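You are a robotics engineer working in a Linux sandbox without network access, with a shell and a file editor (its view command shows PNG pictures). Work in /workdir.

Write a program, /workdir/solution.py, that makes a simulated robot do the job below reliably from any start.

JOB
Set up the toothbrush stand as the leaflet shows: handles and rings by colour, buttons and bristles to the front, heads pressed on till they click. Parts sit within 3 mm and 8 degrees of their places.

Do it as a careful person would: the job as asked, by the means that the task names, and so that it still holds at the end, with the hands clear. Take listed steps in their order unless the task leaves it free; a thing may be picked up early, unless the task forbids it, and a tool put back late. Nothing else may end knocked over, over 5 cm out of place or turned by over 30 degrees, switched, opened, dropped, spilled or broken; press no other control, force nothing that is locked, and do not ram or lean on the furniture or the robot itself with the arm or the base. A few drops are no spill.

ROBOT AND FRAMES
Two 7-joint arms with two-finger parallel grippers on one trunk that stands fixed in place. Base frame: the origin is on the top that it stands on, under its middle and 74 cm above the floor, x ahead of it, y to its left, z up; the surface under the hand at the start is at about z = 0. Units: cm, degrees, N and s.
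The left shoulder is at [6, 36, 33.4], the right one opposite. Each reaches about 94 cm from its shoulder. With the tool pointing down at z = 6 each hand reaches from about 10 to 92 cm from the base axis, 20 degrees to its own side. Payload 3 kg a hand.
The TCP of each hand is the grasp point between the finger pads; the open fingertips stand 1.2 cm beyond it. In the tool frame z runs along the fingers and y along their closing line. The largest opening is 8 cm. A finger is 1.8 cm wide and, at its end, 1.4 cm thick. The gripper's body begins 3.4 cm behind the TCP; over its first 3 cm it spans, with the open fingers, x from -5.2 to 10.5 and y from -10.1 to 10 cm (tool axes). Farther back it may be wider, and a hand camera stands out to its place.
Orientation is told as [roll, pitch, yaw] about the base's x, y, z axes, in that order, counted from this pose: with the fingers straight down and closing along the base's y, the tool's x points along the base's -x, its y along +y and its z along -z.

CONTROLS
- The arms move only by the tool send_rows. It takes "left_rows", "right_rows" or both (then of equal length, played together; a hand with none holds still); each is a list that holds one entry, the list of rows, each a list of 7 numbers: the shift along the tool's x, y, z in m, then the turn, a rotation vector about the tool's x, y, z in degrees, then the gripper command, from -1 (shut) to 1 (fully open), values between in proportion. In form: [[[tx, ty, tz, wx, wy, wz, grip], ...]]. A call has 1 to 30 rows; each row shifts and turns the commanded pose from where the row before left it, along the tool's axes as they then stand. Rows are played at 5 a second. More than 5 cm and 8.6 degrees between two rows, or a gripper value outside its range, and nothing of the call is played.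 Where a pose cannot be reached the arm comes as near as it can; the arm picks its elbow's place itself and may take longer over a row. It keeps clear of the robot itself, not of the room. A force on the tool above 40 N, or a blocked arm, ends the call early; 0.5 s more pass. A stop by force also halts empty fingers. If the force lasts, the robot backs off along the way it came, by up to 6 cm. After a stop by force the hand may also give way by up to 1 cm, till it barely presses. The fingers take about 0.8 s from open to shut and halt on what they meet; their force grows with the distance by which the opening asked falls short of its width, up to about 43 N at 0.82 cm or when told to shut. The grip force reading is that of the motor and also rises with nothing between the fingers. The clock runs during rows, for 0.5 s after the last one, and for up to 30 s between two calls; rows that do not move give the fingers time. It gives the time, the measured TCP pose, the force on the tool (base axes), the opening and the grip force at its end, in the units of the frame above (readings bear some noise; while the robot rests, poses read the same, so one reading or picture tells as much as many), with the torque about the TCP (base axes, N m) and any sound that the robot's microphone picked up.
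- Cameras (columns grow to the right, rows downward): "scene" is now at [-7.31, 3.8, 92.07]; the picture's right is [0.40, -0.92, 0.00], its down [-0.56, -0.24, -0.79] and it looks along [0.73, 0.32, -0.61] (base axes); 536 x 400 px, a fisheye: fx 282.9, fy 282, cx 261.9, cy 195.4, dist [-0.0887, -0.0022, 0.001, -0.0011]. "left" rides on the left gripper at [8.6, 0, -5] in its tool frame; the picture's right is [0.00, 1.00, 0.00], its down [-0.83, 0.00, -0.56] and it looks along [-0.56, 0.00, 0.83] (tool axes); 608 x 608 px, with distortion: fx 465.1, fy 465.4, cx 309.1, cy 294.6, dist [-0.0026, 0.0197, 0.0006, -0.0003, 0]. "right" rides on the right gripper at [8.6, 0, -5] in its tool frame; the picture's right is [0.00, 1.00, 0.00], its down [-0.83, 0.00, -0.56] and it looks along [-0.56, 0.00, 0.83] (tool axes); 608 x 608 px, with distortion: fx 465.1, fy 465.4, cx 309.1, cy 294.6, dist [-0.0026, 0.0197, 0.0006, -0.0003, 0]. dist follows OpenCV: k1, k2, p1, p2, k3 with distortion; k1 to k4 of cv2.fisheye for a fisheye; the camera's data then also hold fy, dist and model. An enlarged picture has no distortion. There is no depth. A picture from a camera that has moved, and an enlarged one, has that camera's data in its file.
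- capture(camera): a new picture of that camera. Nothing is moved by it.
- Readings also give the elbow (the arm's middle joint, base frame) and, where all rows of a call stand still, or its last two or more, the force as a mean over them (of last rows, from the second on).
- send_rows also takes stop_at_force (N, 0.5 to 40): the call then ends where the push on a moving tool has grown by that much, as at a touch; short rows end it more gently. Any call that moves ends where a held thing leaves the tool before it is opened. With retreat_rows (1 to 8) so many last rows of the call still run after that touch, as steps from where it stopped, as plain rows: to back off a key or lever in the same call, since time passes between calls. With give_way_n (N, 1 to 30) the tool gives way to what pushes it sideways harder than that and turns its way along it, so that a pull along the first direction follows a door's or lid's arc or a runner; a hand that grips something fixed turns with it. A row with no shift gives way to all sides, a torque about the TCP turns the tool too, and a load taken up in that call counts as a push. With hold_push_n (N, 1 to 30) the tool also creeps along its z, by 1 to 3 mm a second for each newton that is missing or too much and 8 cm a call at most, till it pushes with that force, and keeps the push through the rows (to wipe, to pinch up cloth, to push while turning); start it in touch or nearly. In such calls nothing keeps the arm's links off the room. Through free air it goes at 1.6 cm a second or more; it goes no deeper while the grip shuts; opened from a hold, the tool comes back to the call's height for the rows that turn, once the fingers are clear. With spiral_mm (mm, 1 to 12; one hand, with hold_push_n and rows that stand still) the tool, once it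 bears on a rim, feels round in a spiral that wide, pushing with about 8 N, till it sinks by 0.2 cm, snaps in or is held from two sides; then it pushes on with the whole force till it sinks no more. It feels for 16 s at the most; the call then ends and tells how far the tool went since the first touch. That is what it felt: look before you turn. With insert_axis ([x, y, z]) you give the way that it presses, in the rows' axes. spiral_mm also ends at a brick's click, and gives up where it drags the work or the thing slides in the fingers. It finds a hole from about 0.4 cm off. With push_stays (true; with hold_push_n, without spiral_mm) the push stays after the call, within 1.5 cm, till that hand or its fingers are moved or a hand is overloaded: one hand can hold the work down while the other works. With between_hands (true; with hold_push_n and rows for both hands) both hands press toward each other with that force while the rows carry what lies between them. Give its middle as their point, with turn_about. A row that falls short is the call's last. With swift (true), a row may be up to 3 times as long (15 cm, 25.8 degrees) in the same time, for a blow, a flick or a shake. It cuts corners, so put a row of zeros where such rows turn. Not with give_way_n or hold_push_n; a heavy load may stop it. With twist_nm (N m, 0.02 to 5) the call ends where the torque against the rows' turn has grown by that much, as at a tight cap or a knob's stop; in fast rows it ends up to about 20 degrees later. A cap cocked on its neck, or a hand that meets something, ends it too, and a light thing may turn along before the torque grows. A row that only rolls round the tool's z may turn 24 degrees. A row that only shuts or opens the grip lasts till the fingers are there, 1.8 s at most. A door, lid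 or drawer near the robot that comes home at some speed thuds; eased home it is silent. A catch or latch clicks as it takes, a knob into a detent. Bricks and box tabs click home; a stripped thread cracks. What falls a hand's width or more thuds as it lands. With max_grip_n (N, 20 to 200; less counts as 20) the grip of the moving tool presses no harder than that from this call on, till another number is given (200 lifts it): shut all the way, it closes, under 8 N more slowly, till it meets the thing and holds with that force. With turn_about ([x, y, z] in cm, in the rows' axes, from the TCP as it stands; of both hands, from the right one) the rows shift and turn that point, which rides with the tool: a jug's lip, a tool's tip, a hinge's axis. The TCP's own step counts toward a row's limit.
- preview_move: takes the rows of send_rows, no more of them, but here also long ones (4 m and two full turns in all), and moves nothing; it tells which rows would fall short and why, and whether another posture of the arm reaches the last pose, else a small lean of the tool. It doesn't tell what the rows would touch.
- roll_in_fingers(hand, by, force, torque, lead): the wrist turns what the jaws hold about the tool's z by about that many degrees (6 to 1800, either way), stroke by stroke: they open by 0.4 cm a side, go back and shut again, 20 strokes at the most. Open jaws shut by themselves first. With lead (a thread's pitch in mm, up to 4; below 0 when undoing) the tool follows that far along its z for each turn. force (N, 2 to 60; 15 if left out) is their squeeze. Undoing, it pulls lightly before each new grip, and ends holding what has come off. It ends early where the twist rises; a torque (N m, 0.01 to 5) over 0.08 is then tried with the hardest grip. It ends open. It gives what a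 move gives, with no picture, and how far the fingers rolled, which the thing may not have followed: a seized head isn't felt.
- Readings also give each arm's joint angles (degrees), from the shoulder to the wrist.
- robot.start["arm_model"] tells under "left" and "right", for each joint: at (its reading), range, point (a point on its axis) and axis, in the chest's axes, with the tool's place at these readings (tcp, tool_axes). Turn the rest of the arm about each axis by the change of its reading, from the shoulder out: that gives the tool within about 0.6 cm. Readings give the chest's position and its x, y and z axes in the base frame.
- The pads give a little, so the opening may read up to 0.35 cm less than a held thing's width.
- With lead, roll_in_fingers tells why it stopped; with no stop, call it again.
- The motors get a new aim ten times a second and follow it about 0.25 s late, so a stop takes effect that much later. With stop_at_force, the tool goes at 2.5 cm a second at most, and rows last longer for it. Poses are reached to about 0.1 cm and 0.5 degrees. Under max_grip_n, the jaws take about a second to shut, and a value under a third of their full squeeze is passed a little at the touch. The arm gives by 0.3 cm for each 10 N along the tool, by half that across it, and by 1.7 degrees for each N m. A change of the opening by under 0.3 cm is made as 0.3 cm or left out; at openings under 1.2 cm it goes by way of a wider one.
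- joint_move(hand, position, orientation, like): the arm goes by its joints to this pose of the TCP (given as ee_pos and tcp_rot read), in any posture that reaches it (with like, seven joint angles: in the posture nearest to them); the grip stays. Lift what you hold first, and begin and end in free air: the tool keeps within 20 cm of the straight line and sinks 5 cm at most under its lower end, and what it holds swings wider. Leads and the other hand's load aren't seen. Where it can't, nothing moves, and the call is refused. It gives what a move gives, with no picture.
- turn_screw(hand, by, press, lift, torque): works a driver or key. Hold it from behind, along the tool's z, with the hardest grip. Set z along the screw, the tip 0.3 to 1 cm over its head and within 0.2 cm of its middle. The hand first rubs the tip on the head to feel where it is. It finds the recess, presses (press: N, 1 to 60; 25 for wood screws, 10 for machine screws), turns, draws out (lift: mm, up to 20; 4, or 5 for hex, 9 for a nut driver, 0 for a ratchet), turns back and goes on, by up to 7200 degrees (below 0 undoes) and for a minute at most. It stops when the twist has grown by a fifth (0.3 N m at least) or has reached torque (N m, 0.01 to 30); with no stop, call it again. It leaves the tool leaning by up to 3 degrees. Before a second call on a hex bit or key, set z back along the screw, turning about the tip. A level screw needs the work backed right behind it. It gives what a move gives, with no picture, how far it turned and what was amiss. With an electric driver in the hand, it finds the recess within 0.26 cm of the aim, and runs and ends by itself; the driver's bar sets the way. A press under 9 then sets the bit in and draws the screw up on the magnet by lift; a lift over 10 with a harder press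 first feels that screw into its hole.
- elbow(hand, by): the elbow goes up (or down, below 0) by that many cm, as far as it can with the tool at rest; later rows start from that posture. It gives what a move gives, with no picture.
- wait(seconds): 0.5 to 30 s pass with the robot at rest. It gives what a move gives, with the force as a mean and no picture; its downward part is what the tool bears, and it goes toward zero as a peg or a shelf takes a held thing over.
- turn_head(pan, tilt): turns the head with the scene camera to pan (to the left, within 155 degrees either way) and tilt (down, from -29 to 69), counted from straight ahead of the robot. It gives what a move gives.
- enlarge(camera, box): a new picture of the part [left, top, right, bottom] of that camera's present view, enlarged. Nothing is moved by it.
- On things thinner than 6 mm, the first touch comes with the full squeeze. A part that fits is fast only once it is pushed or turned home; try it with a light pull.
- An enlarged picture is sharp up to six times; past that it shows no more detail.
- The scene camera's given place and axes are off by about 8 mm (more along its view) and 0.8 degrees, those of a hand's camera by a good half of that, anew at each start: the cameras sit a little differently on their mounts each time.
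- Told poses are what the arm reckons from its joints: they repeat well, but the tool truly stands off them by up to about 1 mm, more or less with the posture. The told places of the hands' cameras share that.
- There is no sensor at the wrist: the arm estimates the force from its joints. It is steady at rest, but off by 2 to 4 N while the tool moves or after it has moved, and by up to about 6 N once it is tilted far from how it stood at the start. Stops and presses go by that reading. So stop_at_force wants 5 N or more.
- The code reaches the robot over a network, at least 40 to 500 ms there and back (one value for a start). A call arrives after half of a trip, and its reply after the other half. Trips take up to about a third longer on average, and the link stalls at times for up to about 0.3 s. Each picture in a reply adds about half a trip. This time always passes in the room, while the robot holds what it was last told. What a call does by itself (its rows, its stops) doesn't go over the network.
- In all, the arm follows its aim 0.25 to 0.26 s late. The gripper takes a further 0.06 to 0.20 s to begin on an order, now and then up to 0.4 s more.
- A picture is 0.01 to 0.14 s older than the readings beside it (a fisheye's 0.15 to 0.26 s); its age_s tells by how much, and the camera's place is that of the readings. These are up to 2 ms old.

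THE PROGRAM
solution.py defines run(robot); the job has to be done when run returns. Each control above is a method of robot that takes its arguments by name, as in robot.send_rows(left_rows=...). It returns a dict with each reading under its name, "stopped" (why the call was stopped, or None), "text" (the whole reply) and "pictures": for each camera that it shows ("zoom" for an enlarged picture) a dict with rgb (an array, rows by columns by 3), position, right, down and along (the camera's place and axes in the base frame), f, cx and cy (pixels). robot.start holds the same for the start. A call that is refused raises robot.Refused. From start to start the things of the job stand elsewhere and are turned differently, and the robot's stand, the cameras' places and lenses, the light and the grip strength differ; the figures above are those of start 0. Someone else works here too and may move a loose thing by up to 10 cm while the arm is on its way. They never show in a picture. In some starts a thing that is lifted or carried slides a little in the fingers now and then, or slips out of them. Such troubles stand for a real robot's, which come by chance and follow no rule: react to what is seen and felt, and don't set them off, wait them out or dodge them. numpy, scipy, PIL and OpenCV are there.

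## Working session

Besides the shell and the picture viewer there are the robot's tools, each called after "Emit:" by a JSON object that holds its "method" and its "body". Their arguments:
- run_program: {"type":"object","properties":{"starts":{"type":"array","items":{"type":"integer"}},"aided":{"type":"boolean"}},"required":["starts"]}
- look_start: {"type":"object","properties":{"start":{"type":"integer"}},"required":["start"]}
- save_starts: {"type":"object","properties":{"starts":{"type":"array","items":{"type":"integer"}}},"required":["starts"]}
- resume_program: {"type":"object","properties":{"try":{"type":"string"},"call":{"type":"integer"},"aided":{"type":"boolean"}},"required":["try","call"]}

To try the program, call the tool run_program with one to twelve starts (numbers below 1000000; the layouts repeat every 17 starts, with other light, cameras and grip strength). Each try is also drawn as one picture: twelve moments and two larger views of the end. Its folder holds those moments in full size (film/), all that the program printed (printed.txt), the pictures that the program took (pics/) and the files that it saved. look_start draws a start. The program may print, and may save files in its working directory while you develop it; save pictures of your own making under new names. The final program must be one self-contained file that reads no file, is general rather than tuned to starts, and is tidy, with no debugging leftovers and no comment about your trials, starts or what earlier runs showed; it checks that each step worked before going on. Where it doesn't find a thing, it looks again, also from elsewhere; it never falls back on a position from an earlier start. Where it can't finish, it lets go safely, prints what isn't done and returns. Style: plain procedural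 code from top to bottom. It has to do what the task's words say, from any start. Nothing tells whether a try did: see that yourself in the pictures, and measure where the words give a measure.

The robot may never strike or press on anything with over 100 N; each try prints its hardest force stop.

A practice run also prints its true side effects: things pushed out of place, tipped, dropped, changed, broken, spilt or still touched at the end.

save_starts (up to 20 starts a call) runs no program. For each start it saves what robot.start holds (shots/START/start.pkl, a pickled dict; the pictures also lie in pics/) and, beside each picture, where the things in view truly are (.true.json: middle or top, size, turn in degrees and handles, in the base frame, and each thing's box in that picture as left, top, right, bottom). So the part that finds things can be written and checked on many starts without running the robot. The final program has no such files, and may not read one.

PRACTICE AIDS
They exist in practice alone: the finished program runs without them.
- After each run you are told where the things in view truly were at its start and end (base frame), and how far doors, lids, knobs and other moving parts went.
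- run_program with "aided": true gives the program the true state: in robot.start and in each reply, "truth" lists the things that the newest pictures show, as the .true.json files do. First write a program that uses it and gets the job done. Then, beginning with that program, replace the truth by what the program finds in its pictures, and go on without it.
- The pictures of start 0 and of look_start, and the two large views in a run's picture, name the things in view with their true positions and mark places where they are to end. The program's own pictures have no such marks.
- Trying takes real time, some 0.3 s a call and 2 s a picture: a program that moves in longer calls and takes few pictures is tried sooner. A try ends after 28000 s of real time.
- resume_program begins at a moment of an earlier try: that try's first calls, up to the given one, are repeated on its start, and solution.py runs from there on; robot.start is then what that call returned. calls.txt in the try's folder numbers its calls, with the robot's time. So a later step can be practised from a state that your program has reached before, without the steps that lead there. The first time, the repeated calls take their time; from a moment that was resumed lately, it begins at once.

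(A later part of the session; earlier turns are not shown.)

```bash
cd /workdir && cat src/e_arms.py src/f_survey.py
```

```text
# ------------------------------------------------------------------ the arms

HANDS = {'left': 1, 'right': -1}
FLIP = frame(turn=(180, 0, 0))


def tool_pose(job, hand):
    turn = Rotation.from_euler('xyz', job['reading'][hand + '_tcp_rot'], degrees=True).as_rotvec(degrees=True)
    return frame(job['reading'][hand + '_ee_pos'], turn) @ frame(turn=(0, 180, 0))


def opening_of(job, hand):
    return job['reading'][hand + '_grip_width']


def attitude(side, tilt=0.0, origin=(0, 0, 0)):
    """The tool pointing down, its camera toward the heading side and lowered by tilt."""
    return frame(origin, UP * side) @ frame(turn=(0, tilt, 0)) @ FLIP


def shoulder(hand):
    return np.array([6.0, 36.0 * HANDS[hand], 0.0])


def bearing(hand, point):
    """The heading of a point from the hand's shoulder."""
    return heading(point - shoulder(hand))


def range_of(hand, point):
    """The level distance of a point from the hand's shoulder."""
    return length((point - shoulder(hand))[:2])


def split_turn(hand, pose):
    """The camera's side, unwound as the wrist has to take it; the tool's lean; the wrist's rough angle."""
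    level = pose @ FLIP
    side = heading((level[0, 0] + level[1, 1], level[1, 0] - level[0, 1]))
    wrist = wrap(HANDS[hand] * (side - 180 - bearing(hand, pose[:3, 3])) + 45) - 45
    lean = rotation_of(frame(turn=-UP * side) @ level)
    return bearing(hand, pose[:3, 3]) + 180 + HANDS[hand] * wrist, lean, wrist


def path(hand, start, end, step, turn=8.0):
    """Poses on the way from start to end, which bends round the shoulder and turns as the wrist can."""
    first, last = (np.r_[bearing(hand, pose[:3, 3]), range_of(hand, pose[:3, 3]), pose[2, 3], side, lean]
                   for pose in (start, end) for side, lean, _ in [split_turn(hand, pose)])
    change = last - first
    way = length([np.radians(change[0]) * max(first[1], last[1]), *change[1:3]])
    count = max(way / step, (abs(change[3]) + length(change[4:])) / turn)
    return [frame(shoulder(hand) + radius * direction(angle) + z * UP, UP * side) @ frame(turn=lean) @ FLIP
            for angle, radius, z, side, *lean in np.linspace(first, last, int(count) + 2)[1:]]


def rows_along(start, poses, opening):
    steps = [inverse(before) @ after for before, after in zip([start] + poses, poses)]
    grip = float(np.clip(opening / 4 - 1, -1, 1))
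    return [[*(step[:3, 3] / 100).tolist(), *rotation_of(step).tolist(), grip] for step in steps]


def play(job, hand, poses, **options):
    """Leads the hand through the poses. Gives None, or why it was stopped."""
    rows = rows_along(job['aim'][hand], poses, job['opening'][hand])
    job['aim'][hand] = poses[-1]
    for first in range(0, len(rows), 30):
        job['reading'] = job['robot'].send_rows(**{hand + '_rows': [rows[first:first + 30]]}, **options)
        job['heard'] += str(job['reading'].get('heard', ''))
        if job['reading']['stopped']:
            job['aim'][hand] = tool_pose(job, hand)
            return job['reading']['stopped']
    return None


def move(job, hand, target, step=4.0, **options):
    """Moves the tool straight to the target and lets it settle. Gives None, or why it was stopped."""
    return play(job, hand, path(hand, job['aim'][hand], target, step) + [target], **options)


def move_exactly(job, hand, target, step=4.0):
    """As move, in free air, and again from where the tool truly is if it ends beside the target."""
    for _ in range(3):
        stopped = move(job, hand, target, step)
        miss = inverse(target) @ tool_pose(job, hand)
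        if stopped or (length(miss[:3, 3]) < 0.13 and length(rotation_of(miss)) < 0.7):
            return stopped
        job['aim'][hand] = tool_pose(job, hand)
    return 'the pose was not reached' if length(miss[:3, 3]) > 0.4 else None


def set_fingers(job, hand, opening):
    job['opening'][hand] = min(opening, 8.0)
    return play(job, hand, [job['aim'][hand]] * 3)


def look(job, hand):
    picture = job['robot'].capture(camera=hand)['pictures'][hand]
    return make_view(picture, job['mount'].get(hand), job['balance'].get(hand, 1.0),
                     tool_pose(job, hand), opening_of(job, hand))


def posture(job, hand, pose):
    """The joint angles for this pose of the tool, with the elbow up; None if one is near its limit."""
    model, reading = job['robot'].start['arm_model'][hand], job['reading']
    chest, tool = frame(reading['chest position']), frame(model['tcp'])
    chest[:3, :3], tool[:3, :3] = np.transpose(reading['chest axes']), np.transpose(model['tool_axes'])
    joints = np.array(model['at'])
    joints[0] -= HANDS[hand] * (bearing(hand, pose[:3, 3]) - bearing(hand, tool[:3, 3]))
    joints[6] = split_turn(hand, pose)[2]
    for _ in range(40):
        chain, points, axes = chest, [], []
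        for point, axis, angle in zip(np.array(model['point']), np.array(model['axis']), joints - model['at']):
            points.append(carry(chain, point))
            axes.append(chain[:3, :3] @ axis)
            chain = chain @ frame(point, axis * angle) @ frame(-point)
        now = chain @ tool
        miss = np.r_[pose[:3, 3] - now[:3, 3], 30 * np.radians(rotation_of(pose @ inverse(now)))]
        if length(miss) < 0.2:
            low, high = np.transpose(model['range'])
            room = np.minimum(joints - low, high - joints)
            return joints if (room > (10, 10, 10, 7, 10, 10, 22)).all() else None
        slopes = np.c_[np.cross(axes, now[:3, 3] - points), 30 * np.array(axes)].T
        step = np.linalg.solve(slopes.T @ slopes + np.diag((9, 9, 900, 9, 9, 9, 9)), slopes.T @ miss)
        joints += np.degrees(step) * min(1, 0.3 / abs(step).max())
    return None


def is_easy(job, hand, stations):
    """Whether the arm can take these poses well within its joints' limits."""
    return all(-188 < split_turn(hand, pose)[2] < 98 and posture(job, hand, pose) is not None for pose in stations)


def in_reach(job, hand, stations):
    """Whether the robot finds that the hand can go through these poses, with the other hand parked."""
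    take_turn(job, hand)
    poses = [job['aim'][hand]]
    for station in stations:
        poses += path(hand, poses[-1], station, 25, 45)
    rows = rows_along(poses[0], poses[1:31], job['opening'][hand])
    return 'short' not in job['robot'].preview_move(**{hand + '_rows': [rows]})['text']


# ------------------------------------------------------------------ keeping clear

def hand_points(opening):
    """Points on the gripper and its camera, in the tool's frame."""
    finger = [(x, opening / 2 + y, z) for x in (-0.9, 0, 0.9)
              for y, z in ((0, 1.25), (0.7, 1.25), (1.4, 1.25), (1.5, -0.4), (2.1, -1.2), (2.7, -2))]
    return np.vstack([finger, np.multiply(finger, (1, -1, 1)),
                      grid(span(1.9, 0.95), span(10.1, 1.01), [-3.4]),
                      grid((-2.45, 2.45), span(10.1, 1.01), [-5.7]), grid((-3, 3), span(10.1, 1.01), [-8]),
                      grid((-5.2, -4, -2.8), span(1.7, 0.85), (-4.2, -8.2)),
                      grid((7.3, 8.5, 9.7, 11), span(1.7, 0.85), (-4.7, -8.3)),
                      grid((3, 4, 5, 6), span(1.7, 0.85), [-7]),
                      circle(-11, 4.6)[:, :3], circle(-16, 4.6)[:, :3]])


def columns_of(model, pose):
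    """Upright columns (x, y, top, radius) that hold the thing."""
    centres, radii = carry(pose, model['discs'][:, :3]), model['discs'][:, 3]
    return np.c_[centres[:, :2], centres[:, 2] + radii * np.sin(np.radians(lean_of(pose))), radii]


def things(job, *without):
    """Model and pose of each part whose place is known, except some."""
    return [(part['model'], part['pose']) for part in job['parts']
            if part['pose'] is not None and not any(part is each for each in without)]


def solids(job, *without):
    """Model and pose of the stand's sockets, the tray's holders and the parts, except some."""
    sockets = [(POSTS[name], job['stand'] @ frame((*SOCKETS[name][0], 0))) for name in SOCKETS]
    return sockets + job['holders'] + things(job, *without)


def obstacles(job, *without):
    return np.vstack([columns_of(*each) for each in solids(job, *without)])


def floor_level(stand, points):
    """The height of the plate, the tray or the table under the points."""
    local = carry(inverse(stand), points)[..., :2]
    return (stand[2, 3] - PLATE_HEIGHT * (abs(local) > PLATE_HALF).any(-1)
            - TRAY_HEIGHT * (abs(local - TRAY_MIDDLE) > TRAY_HALF).any(-1))


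def off_tray(job, points):
    """How far the points lie beyond the tray's rim."""
    return (abs(carry(inverse(job['stand']), points)[..., :2] - TRAY_MIDDLE) - TRAY_HALF).max(-1)


def clearance(job, points, columns):
    """How far the points keep from the columns, and from whatever may stand round the tray."""
    beside = np.maximum(length(points[:, None, :2] - columns[:, :2]) - columns[:, 3], 0)
    above = np.maximum(points[:, None, 2] - columns[:, 2], 0)
    surround = np.maximum((points[:, 2] - 2.5 * (off_tray(job, points) - 4)) / 2.7, points[:, 2] - 27)
    return min(np.hypot(beside, above).min(), surround.min())


def travel(job, hand, target, load=None):
    """Goes up, across above everything on the way, and down to the target. A load is a part in the hand."""
    start, points, margin = job['aim'][hand], hand_points(opening_of(job, hand)), 2.5
    if load is not None:
        discs = load['model']['discs']
        rims = np.vstack([discs[:, :3] + discs[:, 3:] * direction(angle) for angle in range(0, 360, 45)])
        points, margin = np.vstack([points, carry(load['held'], rims)]), 2.0
    columns = obstacles(job, load)
    for level in np.arange(max(start[2, 3], target[2, 3]), max(start[2, 3], target[2, 3], 47) + 1):
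        leave, arrive = (moved(pose, UP * (level - pose[2, 3])) for pose in (start, target))
        crossing = (carry(pose, points) for pose in path(hand, leave, arrive, 1.5, 10))
        if all(min(clearance(job, each, columns), each[:, 2].min() - job['stand'][2, 3]) > margin for each in crossing):
            break
    step = 4.5 if load is None else 3.0
    for station in (leave, arrive):
        if not np.allclose(station, job['aim'][hand], atol=0.01) and not np.allclose(station, target, atol=0.01):
            stopped = move(job, hand, station, step)
            if stopped:
                return stopped
    return move_exactly(job, hand, target, step)


def park(job, hand):
    """Lifts the hand and takes it out to its own side."""
    aim = job['aim'][hand]
    place = np.array([46, 68 * HANDS[hand], 40])
    if length(aim[:3, 3] - place) > 1:
        wrist = np.clip(split_turn(hand, aim)[2], -130, 40)
        move(job, hand, moved(aim, UP * max(40 - aim[2, 3], 0)))
        move(job, hand, attitude(bearing(hand, place) + 180 + HANDS[hand] * wrist, 0, place))


def take_turn(job, hand):
    """Clears the way for this hand by parking the other."""
    park(job, 'right' if hand == 'left' else 'left')


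def viewpoint(point, side, tilt, height):
    """The tool's pose at this height from which its camera, on that side, has the point in full view."""
    camera = carry(attitude(0, tilt, UP * height), (8.6, 0, -5))
    ahead = (camera[2] - point[2]) * np.tan(np.radians(25 + tilt)) - camera[0]
    return attitude(side, tilt, np.r_[point[:2], height] + ahead * direction(side))


def look_at(job, hand, point, side, tilt=0.0, height=26.0):
    """A view of the point from that side, or from as near to it as the arm can go; None if it can't."""
    columns, points = obstacles(job), hand_points(opening_of(job, hand))
    for turn in (0, 20, -20, 40, -40, 60, -60):
        poses = (viewpoint(point, side + turn, tilt, level) for level in np.arange(height, height + 16, 2))
        pose = next((each for each in poses if clearance(job, carry(each, points), columns) > 2.5), None)
        if pose is not None and is_easy(job, hand, [pose]) and in_reach(job, hand, [pose]):
            return None if travel(job, hand, pose) else look(job, hand)
    return None


# ------------------------------------------------------------------ finding the stand and the parts

def front_of(job):
    return heading(job['stand'][:3, 0])


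def spot_the_stand(job):
    """The stand's rough pose from the head's camera, which looks over the table till it has it."""
    height, width = job['robot'].start['pictures']['scene']['rgb'].shape[:2]
    box = [width // 2 - 90, height // 2 - 68, width // 2 + 90, height // 2 + 68]
    for x, y in grid((45, 68, 25), (0, 25, -25)):
        job['robot'].turn_head(pan=heading((x, y)), tilt=min(heading((np.hypot(x, y) + 8, 87)), 68))
        view = make_view(job['robot'].enlarge(camera='scene', box=box)['pictures']['zoom'])
        pose, rating = find_stand(view, np.array([x, y, TRAY_HEIGHT + PLATE_HEIGHT]), 22)
        if rating > 0.5:
            return frame((*pose[:2, 3], TRAY_HEIGHT + PLATE_HEIGHT), UP * heading(pose[:3, 0]))
    return None


def calibrate_hand(job, hand):
    """Looks at the stand from all round, to learn its pose and how the hand's camera truly sits."""
    views, poses = [], []
    for wrist, tilt, height in ((55, 0, 24), (0, -20, 24), (-55, 0, 28), (-110, 22, 24), (-160, 0, 23),
                                (-80, -15, 26), (-20, 15, 27), (-135, 0, 28)):
        middle = job['stand'][:3, 3]
        view = look_at(job, hand, middle, bearing(hand, middle) + 180 + HANDS[hand] * wrist, tilt, height)
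        pose, rating = (None, 0) if view is None else find_stand(view, middle, 3 if views else 6)
        if rating > 0.55:
            views.append(view)
            poses.append(pose)
            job['stand'] = frame(pose[:3, 3], UP * heading(pose[:3, 0]))
        if len(views) == 5:
            break
    if len(views) < 3:
        return False
    mount, stand, _ = calibrate(views, poses)
    for view in views:
        view['camera'] = view['told'] @ mount
    poses = [fit([view], SHAPES['stand'], stand, stand, (0.3, 0.3, 0.3, 0.5, 0.5, 0.5)) for view in views]
    mount, stand, miss = calibrate(views, poses)
    job['mount'][hand], job['balance'][hand] = mount, white_balance(views, stand)
    job['stand'] = job['stands'][hand] = stand
    return miss < 1.5


def overview(job, hand):
    """Views of the tray's middle and of its end on this hand's side."""
    front = front_of(job)
    end = 26 * HANDS[hand] * np.sign(job['stand'][1, 1])
    outward = front + 55 * np.sign(end)
    views = [look_at(job, hand, carry(job['stand'], (TRAY_MIDDLE[0], along, 0)), side, height=32)
             for along, side in ((0, front), (end, front), (end, outward))]
    return [view for view in views if view is not None]


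def tiles(job, beyond=0):
    """Middles of 4 cm squares that cover the tray and a border round it."""
    points = grid(span(60 + beyond, 4), span(60 + beyond, 4), [0]) + job['stand'][:3, 3]
    points[:, 2] = floor_level(job['stand'], points)
    return points[off_tray(job, points) < beyond + 1]


def overlaps(model, pose, others):
    """Whether the thing would be inside of one of the others."""
    centres = carry(pose, model['discs'][:, :3])
    for other, other_pose in others:
        apart = length(centres[:, None] - carry(other_pose, other['discs'][:, :3]))
        if (apart < 0.6 * (model['discs'][:, 3:] + other['discs'][:, 3])).any():
            return True
    return False


def upright(job, pose, hand=None):
    """The pose standing straight on whatever is under it."""
    level = floor_level(job['stands'].get(hand, job['stand']), pose[:3, 3])
    return frame((*pose[:2, 3], level), UP * heading(pose[:3, 0]))


def measure(job, part, views, guess, hand=None):
    """A standing or leaning part's pose near the guess, and its rating."""
    model, others = part['model'], solids(job, part)
    turn = 6 if part['kind'] == 'floss' else 0.01
    if lean_of(guess) < 3 and guess[2, 3] < upright(job, guess)[2, 3] + 0.3:
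        guess = climb(views, model, upright(job, guess, hand), (0.7, 0.7, 0, 0, 0, 2 * turn), others=others, rounds=4)
        tight = (0.15, 0.15, 0.06, 0.3, 0.3, turn)
    else:
        tight = (0.15, 0.15, 0.1, 1, 1, turn)
    return locate(views, model, guess, tight, (0.4, 0.4, 0.2, 4, 4, turn), others=others)


def faces(view, pose):
    """Whether the view shows the front of a thing with this pose."""
    return abs(heading(carry(inverse(pose), view['camera'][:3, 3]))) < 52


def facing(job, part, views, pose):
    """The pose of a handle or a head, turned about its axis to where its front is."""
    if part['kind'] not in ('handle', 'head'):
        return pose
    model, others = part['model'], solids(job, part)
    if part['kind'] == 'handle':
        angle = find_button(views, part['socket'], pose, others)
    else:
        angle = find_bristles(views, pose, others)
    pose = pose @ frame(turn=UP * angle)
    if part['kind'] == 'handle' and not any(faces(view, pose) for view in views):
        return pose
    return fit(views, model, pose, pose, (0.05, 0.05, 0.02, 0.1, 0.1, 4), pose, others)


def is_convincing(part, rating):
    return rating > (0.33 if part['kind'] in ('head', 'cover') else 0.4)


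def find_standing(job, views, wanted, middles):
    """Looks for the wanted parts standing near the middles, and notes the poses of those that it finds."""
    while wanted:
        alike = [part for part in wanted if part['model'] is wanted[0]['model']]
        wanted = [part for part in wanted if part['model'] is not wanted[0]['model']]
        model, turns = alike[0]['model'], range(0, 180, 15) if alike[0]['kind'] == 'floss' else [0]
        rough = sweep(views, model, [frame(turn=UP * (front_of(job) + turn)) for turn in turns], middles)
        rough = [(rating, pose) for rating, pose in rough if not overlaps(model, pose, things(job))][:3 * len(alike) + 3]
        rough = [pose for rating, pose in rough if rating > 0.55 * rough[0][0]]
        measured = sorted((measure(job, alike[0], showing(views, model, pose), pose) for pose in rough),
                          key=lambda each: -each[1])
        for pose, rating in measured:
            if alike and is_convincing(alike[0], rating) and not overlaps(model, pose, things(job)):
                part = alike.pop(0)
                part['pose'] = facing(job, part, showing(views, model, pose), pose)


def survey(job, views):
    """Finds all the parts on the tray; the coloured ones first, as they are the easiest to tell."""
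    middles = tiles(job)
    wanted = sorted(job['parts'], key=lambda part: (not len(part['model']['colours']), part['kind'] == 'head'))
    find_standing(job, views, wanted, middles[middles[:, 2] < job['stand'][2, 3] - 0.5])
    for part in job['parts']:
        if part['pose'] is not None and part['kind'] in ('handle', 'pump', 'timer'):
            job['holders'].append((post(1.3, part['model']['radius'] + 0.5), upright(job, part['pose'])))


def search(job, part):
    """Looks for a part that isn't where it was: round its last place first, then over the whole tray."""
    places = [carry(job['stand'], (TRAY_MIDDLE[0], along, 0)) for along in (-27, -9, 9, 27)]
    if part['near'] is not None:
        places = [part['near']] + sorted(places, key=lambda place: length(place - part['near']))
    for place in places:
        point, views = np.r_[place[:2], job['stand'][2, 3]], []
        hand = min(HANDS, key=lambda each: abs(range_of(each, point) - 50))
        for wrist in (-160, -60, 45):
            views.append(look_at(job, hand, point, bearing(hand, point) + 180 + HANDS[hand] * wrist, height=27))
        middles = tiles(job)
        find_standing(job, [view for view in views if view is not None], [part], middles[length(middles - point) < 17])
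        if part['pose'] is not None:
            return True
    return False
```

```bash
cd /workdir && cat src/g_job.py && cat dev/trace.py dev/ed.py dev/sum.sh dev/off.py dev/tsurvey.py
```

```text
# ------------------------------------------------------------------ moving one part

def carrier_of(job, part):
    """The handle that a ring, a head or a cover goes onto; None for the other parts."""
    if 'seat' not in KINDS[part['kind']]:
        return None
    return next(each for each in job['parts'] if each['kind'] == 'handle' and each['socket'] == part['socket'])


def seat_of(job, part, stand):
    """The part's pose in its place."""
    handle = carrier_of(job, part)
    if handle is None:
        return stand @ frame((*SOCKETS[part['socket']][0], 0))
    seat = handle['pose'] @ frame(UP * KINDS[part['kind']]['seat'])
    return seat @ frame(turn=UP * (front_of(job) - heading(seat[:3, 0])))


def grip_width(part, side):
    return 1.6 if part['kind'] == 'floss' and side % 180 else KINDS[part['kind']]['width']


def raised(tool, pose, by):
    """The tool's pose, drawn back along the axis of the part's pose."""
    return moved(tool, pose[:3, 2] * by)


def crowding(job, tool, pose, opening, columns):
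    """The cost of how near the hand comes to things as it comes in along the part's axis."""
    points = hand_points(opening)
    there = carry(tool, points)
    room = min(clearance(job, carry(raised(tool, pose, rise), points), columns) for rise in (0, 2, 4))
    if room < 0.25 or (there[:, 2] - floor_level(job['stand'], there)).min() < -0.05:
        return np.inf
    return 3 * max(1.2 - room, 0)


def turn_cost(kind, turn):
    """The cost of setting a part down turned from its front."""
    if turn % (180 if kind == 'floss' else 360) == 0 or kind in ('cup', 'timer', 'ring', 'cover'):
        return 0
    return 4 if kind in ('pump', 'pot') else np.inf


def choices(job, part, seat):
    """Ways to take the part and set it down, as (cost, grip in the part's frame, turn on the seat, width)."""
    kind, found = part['kind'], []
    in_line = [each for each in job['parts'] if each['socket'] == part['socket'] and each['placed']]
    around_part, around_seat = obstacles(job, part), obstacles(job, part, *in_line)
    sides = range(-180, 180, 90 if kind == 'floss' else 15)
    askew = 1 / 30 if kind in ('handle', 'head') else 1 / 90
    for rank, height in enumerate(KINDS[kind]['grips']):
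        for tilt in (0,) if kind == 'ring' else (0, 15, 25, 35):
            grips = {side: attitude(side, tilt, UP * height) for side in sides}
            take, leave = ({side: abs(side) * askew + crowding(job, pose @ grips[side], pose,
                                                               grip_width(part, side) + spare, columns)
                            for side in sides}
                           for pose, spare, columns in ((part['pose'], 2, around_part), (seat, 1.2, around_seat)))
            found += [(take[a] + leave[b] + turn_cost(kind, b - a) + 0.6 * rank + tilt / 10,
                       grips[a], frame(turn=UP * (b - a)), grip_width(part, a)) for a in sides for b in sides]
    return sorted((each for each in found if each[0] < np.inf), key=lambda each: each[0])


def make_plan(job, part, seat):
    """The best hand and grip for taking the part to the seat, or None."""
    options, known = [], {}
    for cost, grip, turn, width in choices(job, part, seat):
        for hand, sign in HANDS.items():
            crossing = -sign * part['pose'][1, 3] / 25 + 0.5 * (hand != job['hand'])
            options.append((cost + crossing, dict(hand=hand, grip=grip, turn=turn, width=width)))

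    def passes(test, hand, pose):
        key = test, hand, pose.round(3).tobytes()
        if key not in known:
            known[key] = test(job, hand, [moved(pose, 13 * UP), pose])
        return known[key]

    for _, plan in sorted(options, key=lambda each: each[0]):
        ends = part['pose'] @ plan['grip'], seat @ plan['turn'] @ plan['grip']
        if all(passes(test, plan['hand'], end) for test in (is_easy, in_reach) for end in ends):
            return plan
    return None


def over(part, plan, pose):
    """The tool's pose with the fingertips just above the part, where its camera sees all of it."""
    return raised(pose @ plan['grip'], pose, part['model']['height'] - plan['grip'][2, 3] + 2.9)


def lose(job, part, near):
    part.update(pose=None, held=None, placed=False, near=np.array(near[:3, 3]))


def holds(job, plan):
    return opening_of(job, plan['hand']) > 0.45 * plan['width']


def back_off(job, hand, by=6.0):
    move(job, hand, moved(job['aim'][hand], UP * by), 1.5)


def pick(job, part, plan):
    """Looks at the part from just above, grips it and lifts it. Tells whether it is in the hand."""
    hand, planned = plan['hand'], part['pose']
    set_fingers(job, hand, plan['width'] + 2)
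    for _ in range(3):
        before = part['pose']
        if travel(job, hand, over(part, plan, before)):
            back_off(job, hand)
            return False
        views = [look(job, hand)]
        pose, rating = measure(job, part, views, before, hand)
        if not is_convincing(part, rating):
            lose(job, part, before)
            return False
        pose = part['pose'] = facing(job, part, views, pose)
        if length(rotation_of(inverse(planned) @ pose)) > 12 or length(pose[:3, 3] - planned[:3, 3]) > 1.5:
            return False
        if length(pose[:3, 3] - before[:3, 3]) < 0.5:
            break
    move_exactly(job, hand, over(part, plan, pose))
    blocked = move(job, hand, pose @ plan['grip'], 0.5, stop_at_force=8)
    rating = locate([look(job, hand)], part['model'], pose, (0.1, 0.1, 0.05, 0.3, 0.3, 0.01),
                    (0.2, 0.2, 0.1, 1, 1, 0.01), others=solids(job, part))[1]
    if not blocked and rating > 0.25:
        set_fingers(job, hand, 0)
        if abs(opening_of(job, hand) + 0.08 - plan['width']) < 0.4:
            part['held'] = inverse(plan['grip'])
            if not move(job, hand, raised(job['aim'][hand], pose, 3.2), 0.8) and holds(job, plan):
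                part.update(pose=None, placed=False)
                return True
        set_fingers(job, hand, plan['width'] + 2)
    move(job, hand, raised(job['aim'][hand], pose, 7), 1.5)
    lose(job, part, pose)
    return False


def measure_held(job, part, plan, view):
    """Notes how the part sits in the fingers; they centre it, but it may have slid or swung between them."""
    tool = tool_pose(job, plan['hand'])
    turn = 1.0 if part['kind'] == 'floss' else 0.01
    pose, rating = locate([view], part['model'], tool @ part['held'], (0.06, 0.08, 0.06, 1.0, 0.4, turn),
                          (0.3, 0.1, 0.6, 1.2, 4, turn), pivot=tool, doubt=0.02)
    if rating > 0.25:
        part['held'] = inverse(tool) @ pose
    return tool @ part['held']


def measure_seat(job, part, hand, view, held_pose):
    """The seat's pose as this view shows it."""
    handle, stand = carrier_of(job, part), job['stands'][hand]
    others = solids(job, handle) + [(part['model'], held_pose)]
    if handle is None:
        stand = fit([view], SHAPES['stand'], stand, stand, (0.1, 0.1, 0.06, 0.05, 0.05, 0.1),
                    seat_of(job, part, stand), things(job) + others[-1:])
    else:
        expected = upright(job, handle['pose'], hand)
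        pose, rating = locate([view], handle['model'], expected, (0.12, 0.12, 0.05, 0.3, 0.3, 0.01),
                              (0.15, 0.15, 0.08, 2, 2, 0.01), others=others)
        if rating > 0.35:
            handle['pose'] = pose
    return seat_of(job, part, stand)


def press_home(job, hand):
    """Pushes a head down till it clicks."""
    for force in (27, 30):
        stopped = play(job, hand, [job['aim'][hand]] * 14, hold_push_n=force)
        job['aim'][hand] = tool_pose(job, hand)
        if stopped or 'snap' in job['heard'] or 'click' in job['heard']:
            return not stopped
    return False


def insert(job, part, plan):
    """Brings the held part over its place, lines it up by eye and lowers it. Gives its pose once it is home."""
    hand, entry = plan['hand'], KINDS[part['kind']]['entry']
    seat, misses = seat_of(job, part, job['stands'][hand]) @ plan['turn'], 0
    for _ in range(8):
        hover = raised(seat @ inverse(part['held']), seat, entry + 2.1)
        near = length(hover[:2, 3] - job['aim'][hand][:2, 3]) < 2
        stopped = move_exactly(job, hand, hover, 1.5) if near else travel(job, hand, hover, part)
        if not holds(job, plan):
            return None
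        if stopped:
            continue
        view = look(job, hand)
        held_pose = measure_held(job, part, plan, view)
        seat = measure_seat(job, part, hand, view, held_pose) @ plan['turn']
        target = seat @ inverse(part['held'])
        change = inverse(hover) @ raised(target, seat, entry + 2.1)
        if length(change[:3, 3]) > 0.35 or length(rotation_of(change)) > 2.5:
            continue
        if move_exactly(job, hand, raised(target, seat, entry + 1.0), 1.0):
            continue
        job['heard'] = ''
        move(job, hand, raised(target, seat, -0.05), 0.35, stop_at_force=7)
        gap = tool_pose(job, hand)[2, 3] - target[2, 3]
        if holds(job, plan) and (gap < 1.4 and press_home(job, hand) if part['kind'] == 'head' else gap < 0.3):
            return seat
        misses += 1
        move(job, hand, raised(job['aim'][hand], seat, entry + 1 - gap), 0.6)
        if misses == 4:
            break
    return None


def release(job, part, plan, pose):
    """Lets go of the part and rises to where the camera sees all of it."""
    hand = plan['hand']
    grip = inverse(part['held'])
    set_fingers(job, hand, plan['width'] + 1.2)
    move(job, hand, raised(job['aim'][hand], pose, part['model']['height'] - grip[2, 3] + 2.9), 1.2)
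    part.update(pose=pose, held=None)


def check_seated(job, part, views, seat):
    """Measures the part at its place, and notes whether it sits there as it should."""
    turn = 3 if part['kind'] == 'floss' else 0.01
    pose, rating = locate(views, part['model'], seat, (0.12, 0.12, 0.06, 0.4, 0.4, turn), (0.3, 0.3, 0.5, 3, 3, turn),
                          others=solids(job, part))
    if rating < 0.25:
        lose(job, part, seat)
        return False
    pose = facing(job, part, views, pose)
    miss = inverse(seat) @ pose
    askew = abs(heading(miss[:3, 0])) > 5 and part['kind'] == 'handle'
    part.update(pose=pose, placed=length(miss[:3, 3]) < 0.35 and lean_of(miss) < 5 and not askew)
    return part['placed']


def place(job, part):
    """Gets one part into its place, finding it again where it has moved or fallen."""
    for _ in range(8):
        if part['pose'] is None and not search(job, part):
            return False
        plan = make_plan(job, part, seat_of(job, part, job['stand']))
        if plan is None:
            return False
        hand = job['hand'] = plan['hand']
        if not pick(job, part, plan):
            continue
        seat = insert(job, part, plan)
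        if seat is not None:
            release(job, part, plan, seat)
            views = [look(job, hand)]
            if part['kind'] == 'handle' and not faces(views[0], seat):
                views.append(look_at(job, hand, carry(seat, 7 * UP), front_of(job), height=22))
            if check_seated(job, part, [view for view in views if view is not None], seat):
                return True
        elif holds(job, plan):
            return False
        else:
            lose(job, part, tool_pose(job, hand))
            back_off(job, hand)
            set_fingers(job, hand, 8)
    return False


# ------------------------------------------------------------------ the job

def new_part(kind, socket):
    name = socket + ' ' + kind if socket in COLOURS else socket
    return dict(name=name, kind=kind, socket=socket, model=SHAPES.get(name, SHAPES.get(kind)),
                pose=None, held=None, near=None, placed=False)


def set_up(job):
    job['stand'] = spot_the_stand(job)
    if job['stand'] is None:
        print('The stand was not found.')
        return
    views = []
    for hand in ('right', 'left'):
        if not calibrate_hand(job, hand):
            print('The', hand, 'camera could not measure the stand.')
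            return
        views += overview(job, hand)
    survey(job, views)
    for part in job['parts']:
        if not place(job, part):
            return


def run(robot):
    job = dict(robot=robot, reading=robot.start, heard='', hand='left', stand=None, stands={}, mount={}, balance={},
               holders=[], parts=[new_part(*step) for step in STEPS])
    job['aim'] = {hand: tool_pose(job, hand) for hand in HANDS}
    job['opening'] = dict.fromkeys(HANDS, 8.0)
    for hand in HANDS:
        park(job, hand)
    set_up(job)
    for hand in HANDS:
        park(job, hand)
    undone = [part['name'] for part in job['parts'] if not part['placed']]
    print('Not done: ' + ', '.join(undone) if undone else 'The stand is set up.')


# ---- development tracing (not part of the final program)
import builtins, time, pickle, traceback
LOG = open('log.txt', 'w')
J = {}
def log(*a): builtins.print('%6.1f' % (J['job']['reading']['clock'] if J else 0), *a, file=LOG, flush=True)
def pr(p): return 'None' if p is None else '%s y%.1f l%.1f' % (np.round(p[:3, 3], 2).tolist(), heading(p[:3, 0]), lean_of(p))
def wrapf(name, after=None, before=None):
    f = globals()[name]
    def g(*a, **k):
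        if before: before(*a, **k)
        t = time.process_time(); r = f(*a, **k); J['dt'] = time.process_time() - t
        if after: after(r, *a, **k)
        return r
    globals()[name] = g
def _play(r, job, hand, poses, **o):
    R = job['reading']; e = tool_pose(job, hand)[:3, 3] - poses[-1][:3, 3]
    if r or o or R.get('heard') or length(e) > .2:
        log('    mv', hand[0], np.round(poses[-1][:3, 3], 2).tolist(), 'err', np.round(e, 2).tolist(), 'F', R[hand + '_force'], 'w', R[hand + '_grip_width'], np.round(R[hand + '_joint angles']).astype(int).tolist(), list(o), (r or '')[:90], R.get('heard', ''))
    if R[hand + '_joint angles'][6] < -198 or R[hand + '_joint angles'][6] > 108: log('    J7', R[hand + '_joint angles'])
wrapf('play', _play, lambda job, *a, **k: J.update(job=job))
def truths(job):
    t = J.get('truth') or []
    return t['things'] if isinstance(t, dict) else t
NAMES = dict(cup='cup', floss='floss', pump='pump', pot='pot', timer='timer', handle='handle', ring='ring', head='head', cover='cover')
def tr(job, p, pose):
    c = carry(pose, UP * p['model']['height'] / 2)
    L = [t for t in truths(job) if p['kind'] in t['name'] and 'centre' in t]
    if not L: return ''
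    t = min(L, key=lambda t: length(np.array(t['centre']) - c))
    d = np.array(t['centre']) - c - (.13 * pose[:3, 0] if p['kind'] == 'head' else 0)
    return ' | T %s y%s l%s%s' % (np.round(d, 1).tolist(), t.get('yaw'), t.get('tilt'), ' <<<' if length(d) > .3 or abs(t.get('tilt', 0) - lean_of(pose)) > 3 else '')
def _look(v, job, hand):
    J['n'] = J.get('n', 0) + 1
    J.setdefault('looks', []).append(dict(hand=hand, tool=tool_pose(job, hand), w=opening_of(job, hand), told=v['told'], mount=job['mount'].get(hand), bal=job['balance'].get(hand, 1.0), stand=job['stands'].get(hand), truth=truths(job), holders=[(m['radius'], q) for m, q in job['holders']], parts=[(p['name'], p['pose'], p['held'], p['placed']) for p in job['parts']]))
    pickle.dump(J['looks'], open('looks.pkl', 'wb'))
wrapf('look', _look)
wrapf('spot_the_stand', lambda r, job: log('scene', pr(r)))
wrapf('calibrate', lambda r, *a: log('cal', np.round(r[0][:3, 3], 2), np.round(rotation_of(r[0]), 2), pr(r[1]), round(r[2], 2)))
wrapf('look_at', lambda r, job, hand, *a, **k: r is None and log('  look_at FAILED', hand, a))
wrapf('in_reach', lambda r, job, hand, s: r or log('  not in reach', hand, pr(s[-1])))
wrapf('survey', lambda r, job, v: log('survey %.0fs' % J['dt'], '; '.join(p['name'] + ' ' + pr(p['pose']) for p in job['parts'])))
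wrapf('search', lambda r, job, p: log('  SEARCH', p['name'], pr(p['pose']), '%.0fs' % J['dt']))
wrapf('place', lambda r, job, p: r or log('FAILED', p['name']), lambda job, p: log('==', p['name']))
wrapf('make_plan', lambda r, job, p, seat: log('  plan', r and (r['hand'], 'side', round(heading(r['grip'][:3, 0])), 'tilt', round(180 - lean_of(r['grip'])), 'z', float(r['grip'][2, 3]), 'turn', round(heading(r['turn'][:3, 0]))), '%.1fs' % J['dt']))
_locate = locate
def locate(views, model, expected, *a, **k):
    r = _locate(views, model, expected, *a, **k); J['loc'] = r; J['exp'] = expected
    return r
wrapf('find_button', lambda r, *a: J.update(front=r))
wrapf('find_bristles', lambda r, *a: J.update(front=r))
wrapf('facing', lambda r, job, p, v, pose: p['kind'] in ('handle', 'head') and len(v) == 1 and log('  front', J['front'], '->', pr(r)))
def fr(p): return ''
wrapf('measure', lambda r, job, p, v, g, hand=None: hand and log('  look#%d' % J['n'], pr(r[0]), '%.2f' % r[1] + tr(job, p, r[0])))
def _fingers(job, hand, w):
    if w == 0: log('  pre#%d' % J['n'], np.round(J['loc'][0][:3, 3] - J['exp'][:3, 3], 2).tolist(), '%.2f' % J['loc'][1])
wrapf('set_fingers', None, _fingers)
wrapf('pick', lambda r, job, p, plan: log('  pick', r, 'w', opening_of(job, plan['hand'])))
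def _held(r, job, p, plan, v):
    d = inverse(plan['grip']); t = inverse(tool_pose(job, plan['hand'])) @ J['loc'][0] @ inverse(d)
    log('  held#%d' % J['n'], np.round(t[:3, 3], 2).tolist(), np.round(rotation_of(t), 1).tolist(), '%.2f' % J['loc'][1], 'w', opening_of(job, plan['hand']), tr(job, p, r))
wrapf('measure_held', _held)
wrapf('measure_seat', lambda r, job, p, *a: log('  seat', pr(r), ('%.2f hy %.1f' % (J['loc'][1], heading(J['loc'][0][:3, 0]))) if carrier_of(job, p) else ''))
wrapf('release', lambda r, job, p, plan, pose: None)
wrapf('check_seated', lambda r, job, p, v, seat: log('  check#%d' % J['n'], r, np.round(J['loc'][0][:3, 3] - seat[:3, 3], 2).tolist(), 'yaw %.1f lean %.1f' % (heading((inverse(seat) @ J['loc'][0])[:3, 0]), lean_of(J['loc'][0])), '%.2f' % J['loc'][1] + tr(job, p, J['loc'][0])))
_run = run
def run(robot):
    class Spy:
        def __getattr__(s, n): return getattr(robot, n)
        def capture(s, **k):
            r = robot.capture(**k); J['truth'] = r.get('truth'); return r
    try: _run(Spy())
    except Exception:
        log(traceback.format_exc()); raise
    log('end')
def sub(f,a,b):
    f='/workdir/'+f;s=open(f).read();assert s.count(a)==1,(f,a,s.count(a));open(f,'w').write(s.replace(a,b))
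def cut(f,a,b,new):
    f='/workdir/'+f;s=open(f).read();i=s.index(a);j=s.index(b,i+1) if b else len(s);open(f,'w').write(s[:i]+new+s[j:])
A,B,C,D,E,F,G,T=['src/%s.py'%n for n in 'a_maths b_shapes c_vision d_find e_arms f_survey g_job'.split()]+['dev/trace.py']
#!/bin/bash
# sum.sh run  -> anomalies only
for d in /workdir/runs/$1_*; do echo "#### $(basename $d) $(tail -1 $d/log.txt) $(cat $d/printed.txt 2>/dev/null | tail -1 | cut -c1-150)"
awk '/ == /{p=$3" "$4} /<<<|False|FAILED|SEARCH|None|Error|Traceback|J7|thud|left the tool|NOTE/{print p": "$0}' $d/log.txt | cut -c1-${2:-200} | head -${3:-14}; done
# offline helpers around src/*
import glob,json,sys,os,pickle,time
exec(''.join(open(f).read() for f in sorted(glob.glob('/workdir/src/*.py'))))
def loadp(f):
    p=json.load(open(f[:-4]+'.json'));p['rgb']=cv2.imread(f)[:,:,::-1].copy();return p
CAMINTOOL=np.eye(4);CAMINTOOL[:3,:3]=np.array([[0,1,0],[-.829,0,-.559],[-.559,0,.829]]).T
def tool_of(p,hand):
    told=np.eye(4);told[:3]=np.array([p[k] for k in ('right','down','along','position')]).T
    C=CAMINTOOL.copy();C[:3,3]=[8.62,.01,-5.10] if hand=='left' else [8.61,.02,-4.96]
    return told@inverse(C)
def loadv(f,mount=None,opening=8,bal=1.0):
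    p=loadp(f);hand='left' if 'left' in f else 'right' if 'right' in f else None
    v=make_view(p,mount,bal,tool_of(p,hand) if hand else None,opening);v['file']=f;v['tool']=tool_of(p,hand) if hand else None;return v
def draw(v,items,s=2,crop=True,gain=1.3,size=None):
    im=np.clip((v['tone']-25)*gain,0,255);im=(im*(.6+.4*v['flow'][...,2:])).astype(np.uint8)
    P=[]
    for it in items:
        X,n=visible_edges(v,it[0],it[1],it[2] if len(it)>2 else ());P.append(project(v,X))
    A=np.vstack(P) if P else np.zeros((0,2));x0=y0=0
    if crop and len(A):
        x0,y0=np.clip(A.min(0)-15,0,590).astype(int);x1,y1=np.clip(A.max(0)+15,18,607).astype(int);im=im[y0:max(y1,y0+8),x0:max(x1,x0+8)]
    if size: s=size/max(im.shape[:2])
    im=cv2.resize(im,None,fx=s,fy=s,interpolation=cv2.INTER_CUBIC)
    for q in (A-(x0,y0)+.5)*s-.5:
        if abs(q).max()<5000: cv2.circle(im,tuple(int(round(a*8)) for a in q),8,(255,255,0),-1,cv2.LINE_AA,3)
    return im[::-1,::-1].copy()
def sheet(ims,f,width=1900):
    rows=[[]]
    for i in ims:
        if sum(j.shape[1]+3 for j in rows[-1])+i.shape[1]>width and rows[-1]: rows.append([])
        rows[-1].append(i)
    R=[]
    for r in rows:
        h=max(i.shape[0] for i in r);a=np.concatenate([np.pad(i,((0,h-i.shape[0]+3),(0,3),(0,0))) for i in r],1);R.append(a)
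    w=max(a.shape[1] for a in R)
    cv2.imwrite(f,np.concatenate([np.pad(a,((0,0),(0,w-a.shape[1]),(0,0))) for a in R])[:,:,::-1])
def pr(p): return '%s yaw %.1f lean %.1f'%(np.round(p[:3,3],2).tolist(),heading(p[:3,0]),lean_of(p))
M0={'left':frame([-0.29,0.324,0.023],[-0.176,0.133,0.159]),'right':frame([0.187,-0.457,-0.811],[0.298,0.044,0.333])}
CAL=pickle.load(open('/workdir/dev/cal.pkl','rb'))
SRC=[('cup',41.6,24),('cup',41.6,35),('floss',60.6,-3),('pump',61.6,35),('pot',60.6,8),('timer',60.6,17),('green handle',41.6,-18.5),('red handle',41.6,-25.5),('blue handle',41.6,-32.5),('red ring',60.1,-18),('blue ring',60.1,-24.5),('green ring',60.1,-31),('head',51.6,-18),('head',51.6,-24.5),('head',51.6,-31),('cover',52.6,23),('cover',52.6,29.8),('cover',52.6,36.6)]
DST=[(-3.6,-10.5,0),(-3.6,-3,0),(-3.6,10.8,0),(-3.6,4.2,0),(2.6,11.5,0),(2.6,6.4,0),(2.6,-5,0),(2.6,-11,0),(2.6,1,0),(2.6,-11,12.4),(2.6,1,12.4),(2.6,-5,12.4),(2.6,-11,13.2),(2.6,-5,13.2),(2.6,1,13.2),(2.6,-11,11.2),(2.6,-5,11.2),(2.6,1,11.2)]
WID=[5.6,5.6,4.2,3.6,3.2,2.1,2.7,2.7,2.7,2,2,2,1.4,1.4,1.4,2.9,2.9,2.9];GZ=[7.4,7.4,4,11,5.7,7.9,12,12,12,1.35,1.35,1.35,3.9,3.9,3.9,9.3,9.3,9.3]
def srcposes(st): return [(k,st@frame([x-46.1,y-2,-1.4])) for k,x,y in SRC]
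def hand_of(f): return 'left' if 'left' in f else 'right'

def runlooks(d):
    """list of (view, record) lazily: returns function n->(view,rec), n counted from 1"""
    L=pickle.load(open(d+'/looks.pkl','rb'))
    fs=[f for f in sorted(glob.glob(d+'/pics/*.png'),key=lambda f:int(os.path.basename(f).split('_')[0])) if ('left' in f or 'right' in f) and not os.path.basename(f).startswith('000')]
    def get(n):
        r=L[n-1];f=fs[n-1];v=make_view(loadp(f),r['mount'],r['bal'],r['tool'],r['w']);v['file']=f;return v,r
    get.n=len(L);get.fs=fs
    return get
def model_of(name):
    return SHAPES.get(name,SHAPES.get(name.split()[-1]))
def others_of(r,*skip): return [(model_of(n),p) for n,p,h,pl in r['parts'] if p is not None and n not in skip]
class FakeRobot:
    def __init__(s,n=0): s.start=pickle.load(open('/workdir/shots/%d/start.pkl'%n,'rb'))
    def preview_move(s,**k): return dict(text='ok')
def job_of(r,n=0):
    rb=FakeRobot(n)
    job=dict(robot=rb,reading=rb.start,heard='',hand='left',stand=r['stand'],stands={h:r['stand'] for h in HANDS},mount={},balance={},holders=[],parts=[new_part(*s) for s in STEPS])
    for p,(nm,pose,held,pl) in zip(job['parts'],r['parts']): p.update(pose=pose,held=held,placed=pl)
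    job['aim']={h:attitude(0,0,(42,62*s,40)) for h,s in HANDS.items()};job['opening']=dict.fromkeys(HANDS,8.)
    return job
def part_of(job,name): return next(p for p in job['parts'] if p['name']==name)
exec(open('/workdir/dev/off.py').read())
import multiprocessing as mp
cv2.setNumThreads(1)
def data(d):
    if '/011_' in d:
        s=int(d.split('start')[1]);views=[]
        for h in ('right','left'):
            fs=sorted(glob.glob(d+'/pics/*_%s.png'%h))[1:];mount,st=CAL[(s,h)]
            bal=white_balance([loadv(f,mount) for f in fs[:5]],st);views+=[loadv(f,mount,8,bal) for f in fs[5:]]
        return views,job_of(dict(stand=st,parts=[]))
    g=runlooks(d);L=pickle.load(open(d+'/looks.pkl','rb'))
    ns=[n+1 for n,r in enumerate(L) if r['mount'] is not None and all(p[1] is None for p in r['parts'])]
    return [g(n)[0] for n in ns],job_of(dict(stand=L[ns[-1]-1]['stand'],parts=[]))
def one(d):
    global measure
    views,job=data(d);truth=srcposes(job['stand']);log=[];m0=measure
    def measure(job,part,views,guess,hand=None):
        r=m0(job,part,views,guess,hand);log.append((part,r,overlaps(part['model'],r[0],things(job))));return r
    t=time.process_time();survey(job,views);t=time.process_time()-t;measure=m0
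    def err(p,pose): return min(length(q[:2,3]-pose[:2,3]) for k,q in truth if k in (p['name'],p['kind']))
    o='%s %.0fs'%(d[-14:],t)
    for grp in (('cup','floss','pump','pot','timer','handle','ring'),('head',),('cover',)):
        tr=[r[1] for p,r,ov in log if p['kind'] in grp and any(q['pose'] is not None and q['model'] is p['model'] and length(q['pose'][:3,3]-r[0][:3,3])<.02 for q in job['parts'])]
        fa=[r[1] for p,r,ov in log if p['kind'] in grp and err(p,r[0])>2 and not ov]
        o+=' | %s true %.2f false %.2f'%(grp[0],min(tr or [0]),max(fa or [0]))
    for p in job['parts']:
        if p['pose'] is None or err(p,p['pose'])>.3 or lean_of(p['pose'])>2 or (p['kind'] in ('handle','head','floss') and abs(wrap(heading(p['pose'][:3,0])-front_of(job),180 if p['kind']=='floss' else 360))>4): o+='\n     BAD %s %s'%(p['name'],p['pose'] is not None and pr(p['pose']))
    return o
if __name__=='__main__':
    ds=[d for a in sys.argv[1:] for d in sorted(glob.glob('runs/'+a))]
    with mp.Pool(2) as P:
        for o in P.imap(one,ds): print(o,flush=True)
```

```bash
cd /workdir; ls runs | tail -20; ls runs/015_start0; cat runs/015_start10206/log.txt | tail -40
```

```text
010_start5103
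010_start6804
010_start8505
011_start0
011_start1
011_start10
011_start14
011_start15
011_start16
011_start19
011_start5
011_start6
011_start7
012_start0
013_start0
013_start14
014_start14
015_start0
015_start10206
015_start14
calls.txt
film
film.png
log.txt
looks.pkl
pics
printed.txt
solution.py
 394.1     mv r [41.57, -32.47, 12.57] err [-0.09, 0.07, 0.02] F [0.7, -0.5, 1.6] w 4.73 [-9, -6, 16, 164, 5, 22, -178] ['stop_at_force']  
 394.1   pre#50 [-0.04, 0.01, 0.0] 0.83
 397.9   pick True w 2.64
 407.9   held#51 [0.03, -0.05, -0.0] [-0.7, 0.3, 0.0] 0.74 w 2.64  | T [0.1, -0.1, 0.2] y90.0 l1
 407.9   seat [48.69, 3.03, 2.16] y0.2 l0.0 
 412.3     mv r [48.66, 2.97, 13.95] err [-0.02, 0.06, 0.06] F [-0.9, -1.0, 1.0] w 2.64 [9, 25, 34, 121, -21, 40, -124] ['stop_at_force']  
 415.8   front 0 -> [48.63, 3.04, 2.15] y-0.4 l0.2
 415.8   check#52 True [-0.06, 0.0, -0.0] yaw -0.0 lean 0.2 0.52 | T [0.1, -0.0, 0.1] y90.0 l0
 415.8 == red ring
 415.8   plan ('right', 'side', 0, 'tilt', 0, 'z', 1.35, 'turn', 0) 0.6s
 424.1   look#53 [60.12, -17.97, 0.78] y0.2 l0.1 0.81 | T [-0.0, -0.0, 0.1] y90.0 l0
 427.3     mv r [60.12, -17.97, 2.13] err [0.05, -0.01, 0.08] F [-1.4, 0.3, 0.3] w 3.93 [-4, 38, 20, 119, -27, 28, -143] ['stop_at_force']  
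 427.3   pre#54 [0.02, -0.01, 0.01] 0.79
 431.1   pick True w 1.96
 435.2   held#55 [0.03, -0.06, 0.07] [0.0, 0.0, 0.0] 0.66 w 1.96  | T [-0.1, -0.0, 0.1] y90.0 l0
 435.2   seat [48.66, -8.9, 14.55] y0.2 l0.1 0.73 hy 0.0
 439.9     mv r [48.63, -8.96, 15.92] err [0.14, 0.02, 0.09] F [-0.5, -0.2, 1.2] w 1.96 [-6, 11, 38, 136, -12, 36, -139] ['stop_at_force']  
 442.6   check#56 True [0.07, 0.0, 0.08] yaw 0.0 lean 0.3 0.70 | T [-0.0, -0.0, 0.1] y90.0 l0
 442.6 == green ring
 442.6   plan ('right', 'side', 0, 'tilt', 0, 'z', 1.35, 'turn', 0) 0.6s
 449.9   look#57 [60.11, -30.97, 0.8] y0.2 l0.1 0.79 | T [-0.0, -0.0, 0.1] y90.0 l0
 453.2     mv r [60.12, -30.97, 2.15] err [-0.02, 0.02, 0.02] F [0.7, 0.1, 2.0] w 3.96 [-14, 34, 17, 125, -24, 24, -158] ['stop_at_force']  
 453.2   pre#58 [0.06, 0.01, 0.01] 0.77
 457.0   pick True w 1.96
 462.1     mv r [48.69, -2.96, 20.61] err [0.2, 0.07, 0.01] F [-1.1, -0.4, 0.9] w 1.96 [-2, 11, 40, 127, -10, 44, -135] []  
 463.2   held#59 [0.05, -0.04, 0.02] [0.1, -0.1, -0.0] 0.63 w 1.96  | T [-0.0, -0.0, 0.1] y90.0 l0
 463.2   seat [48.66, -2.95, 14.54] y0.2 l0.1 0.59 hy -0.3
 467.9     mv r [48.61, -3.0, 15.87] err [-0.02, 0.02, 0.09] F [1.4, -0.6, 2.7] w 1.96 [0, 17, 37, 129, -16, 39, -131] ['stop_at_force']  
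 470.5   check#60 True [0.03, -0.02, 0.06] yaw -0.0 lean 0.3 0.66 | T [-0.1, -0.0, 0.1] y90.0 l0
 470.5 == blue ring
 470.5   plan ('right', 'side', 0, 'tilt', 0, 'z', 1.35, 'turn', 0) 0.6s
 478.0   look#61 [60.14, -24.46, 0.79] y0.2 l0.1 0.79 | T [-0.0, -0.0, 0.1] y90.0 l0
 482.2     mv r [60.14, -24.46, 2.14] err [0.05, 0.03, -0.0] F [0.0, -1.3, 0.2] w 3.96 [-9, 36, 19, 123, -26, 25, -150] ['stop_at_force']  
 482.2   pre#62 [0.04, -0.0, 0.02] 0.77
 486.0   pick True w 1.96
 487.9     mv r [60.15, -24.46, 20.6] err [-0.01, 0.03, -0.16] F [-0.1, -0.7, 1.0] w 0.0 [-20, 12, 32, 125, -9, 45, -162] [] stopped in row 7 (right hand): the held thing left the tool; the commanded pose is now the thud
 502.2   SEARCH blue ring [62.09, -26.68, 0.81] y0.2 l0.0 1s
 502.2   plan None 0.6s
 502.2 FAILED blue ring
 508.7 end
```

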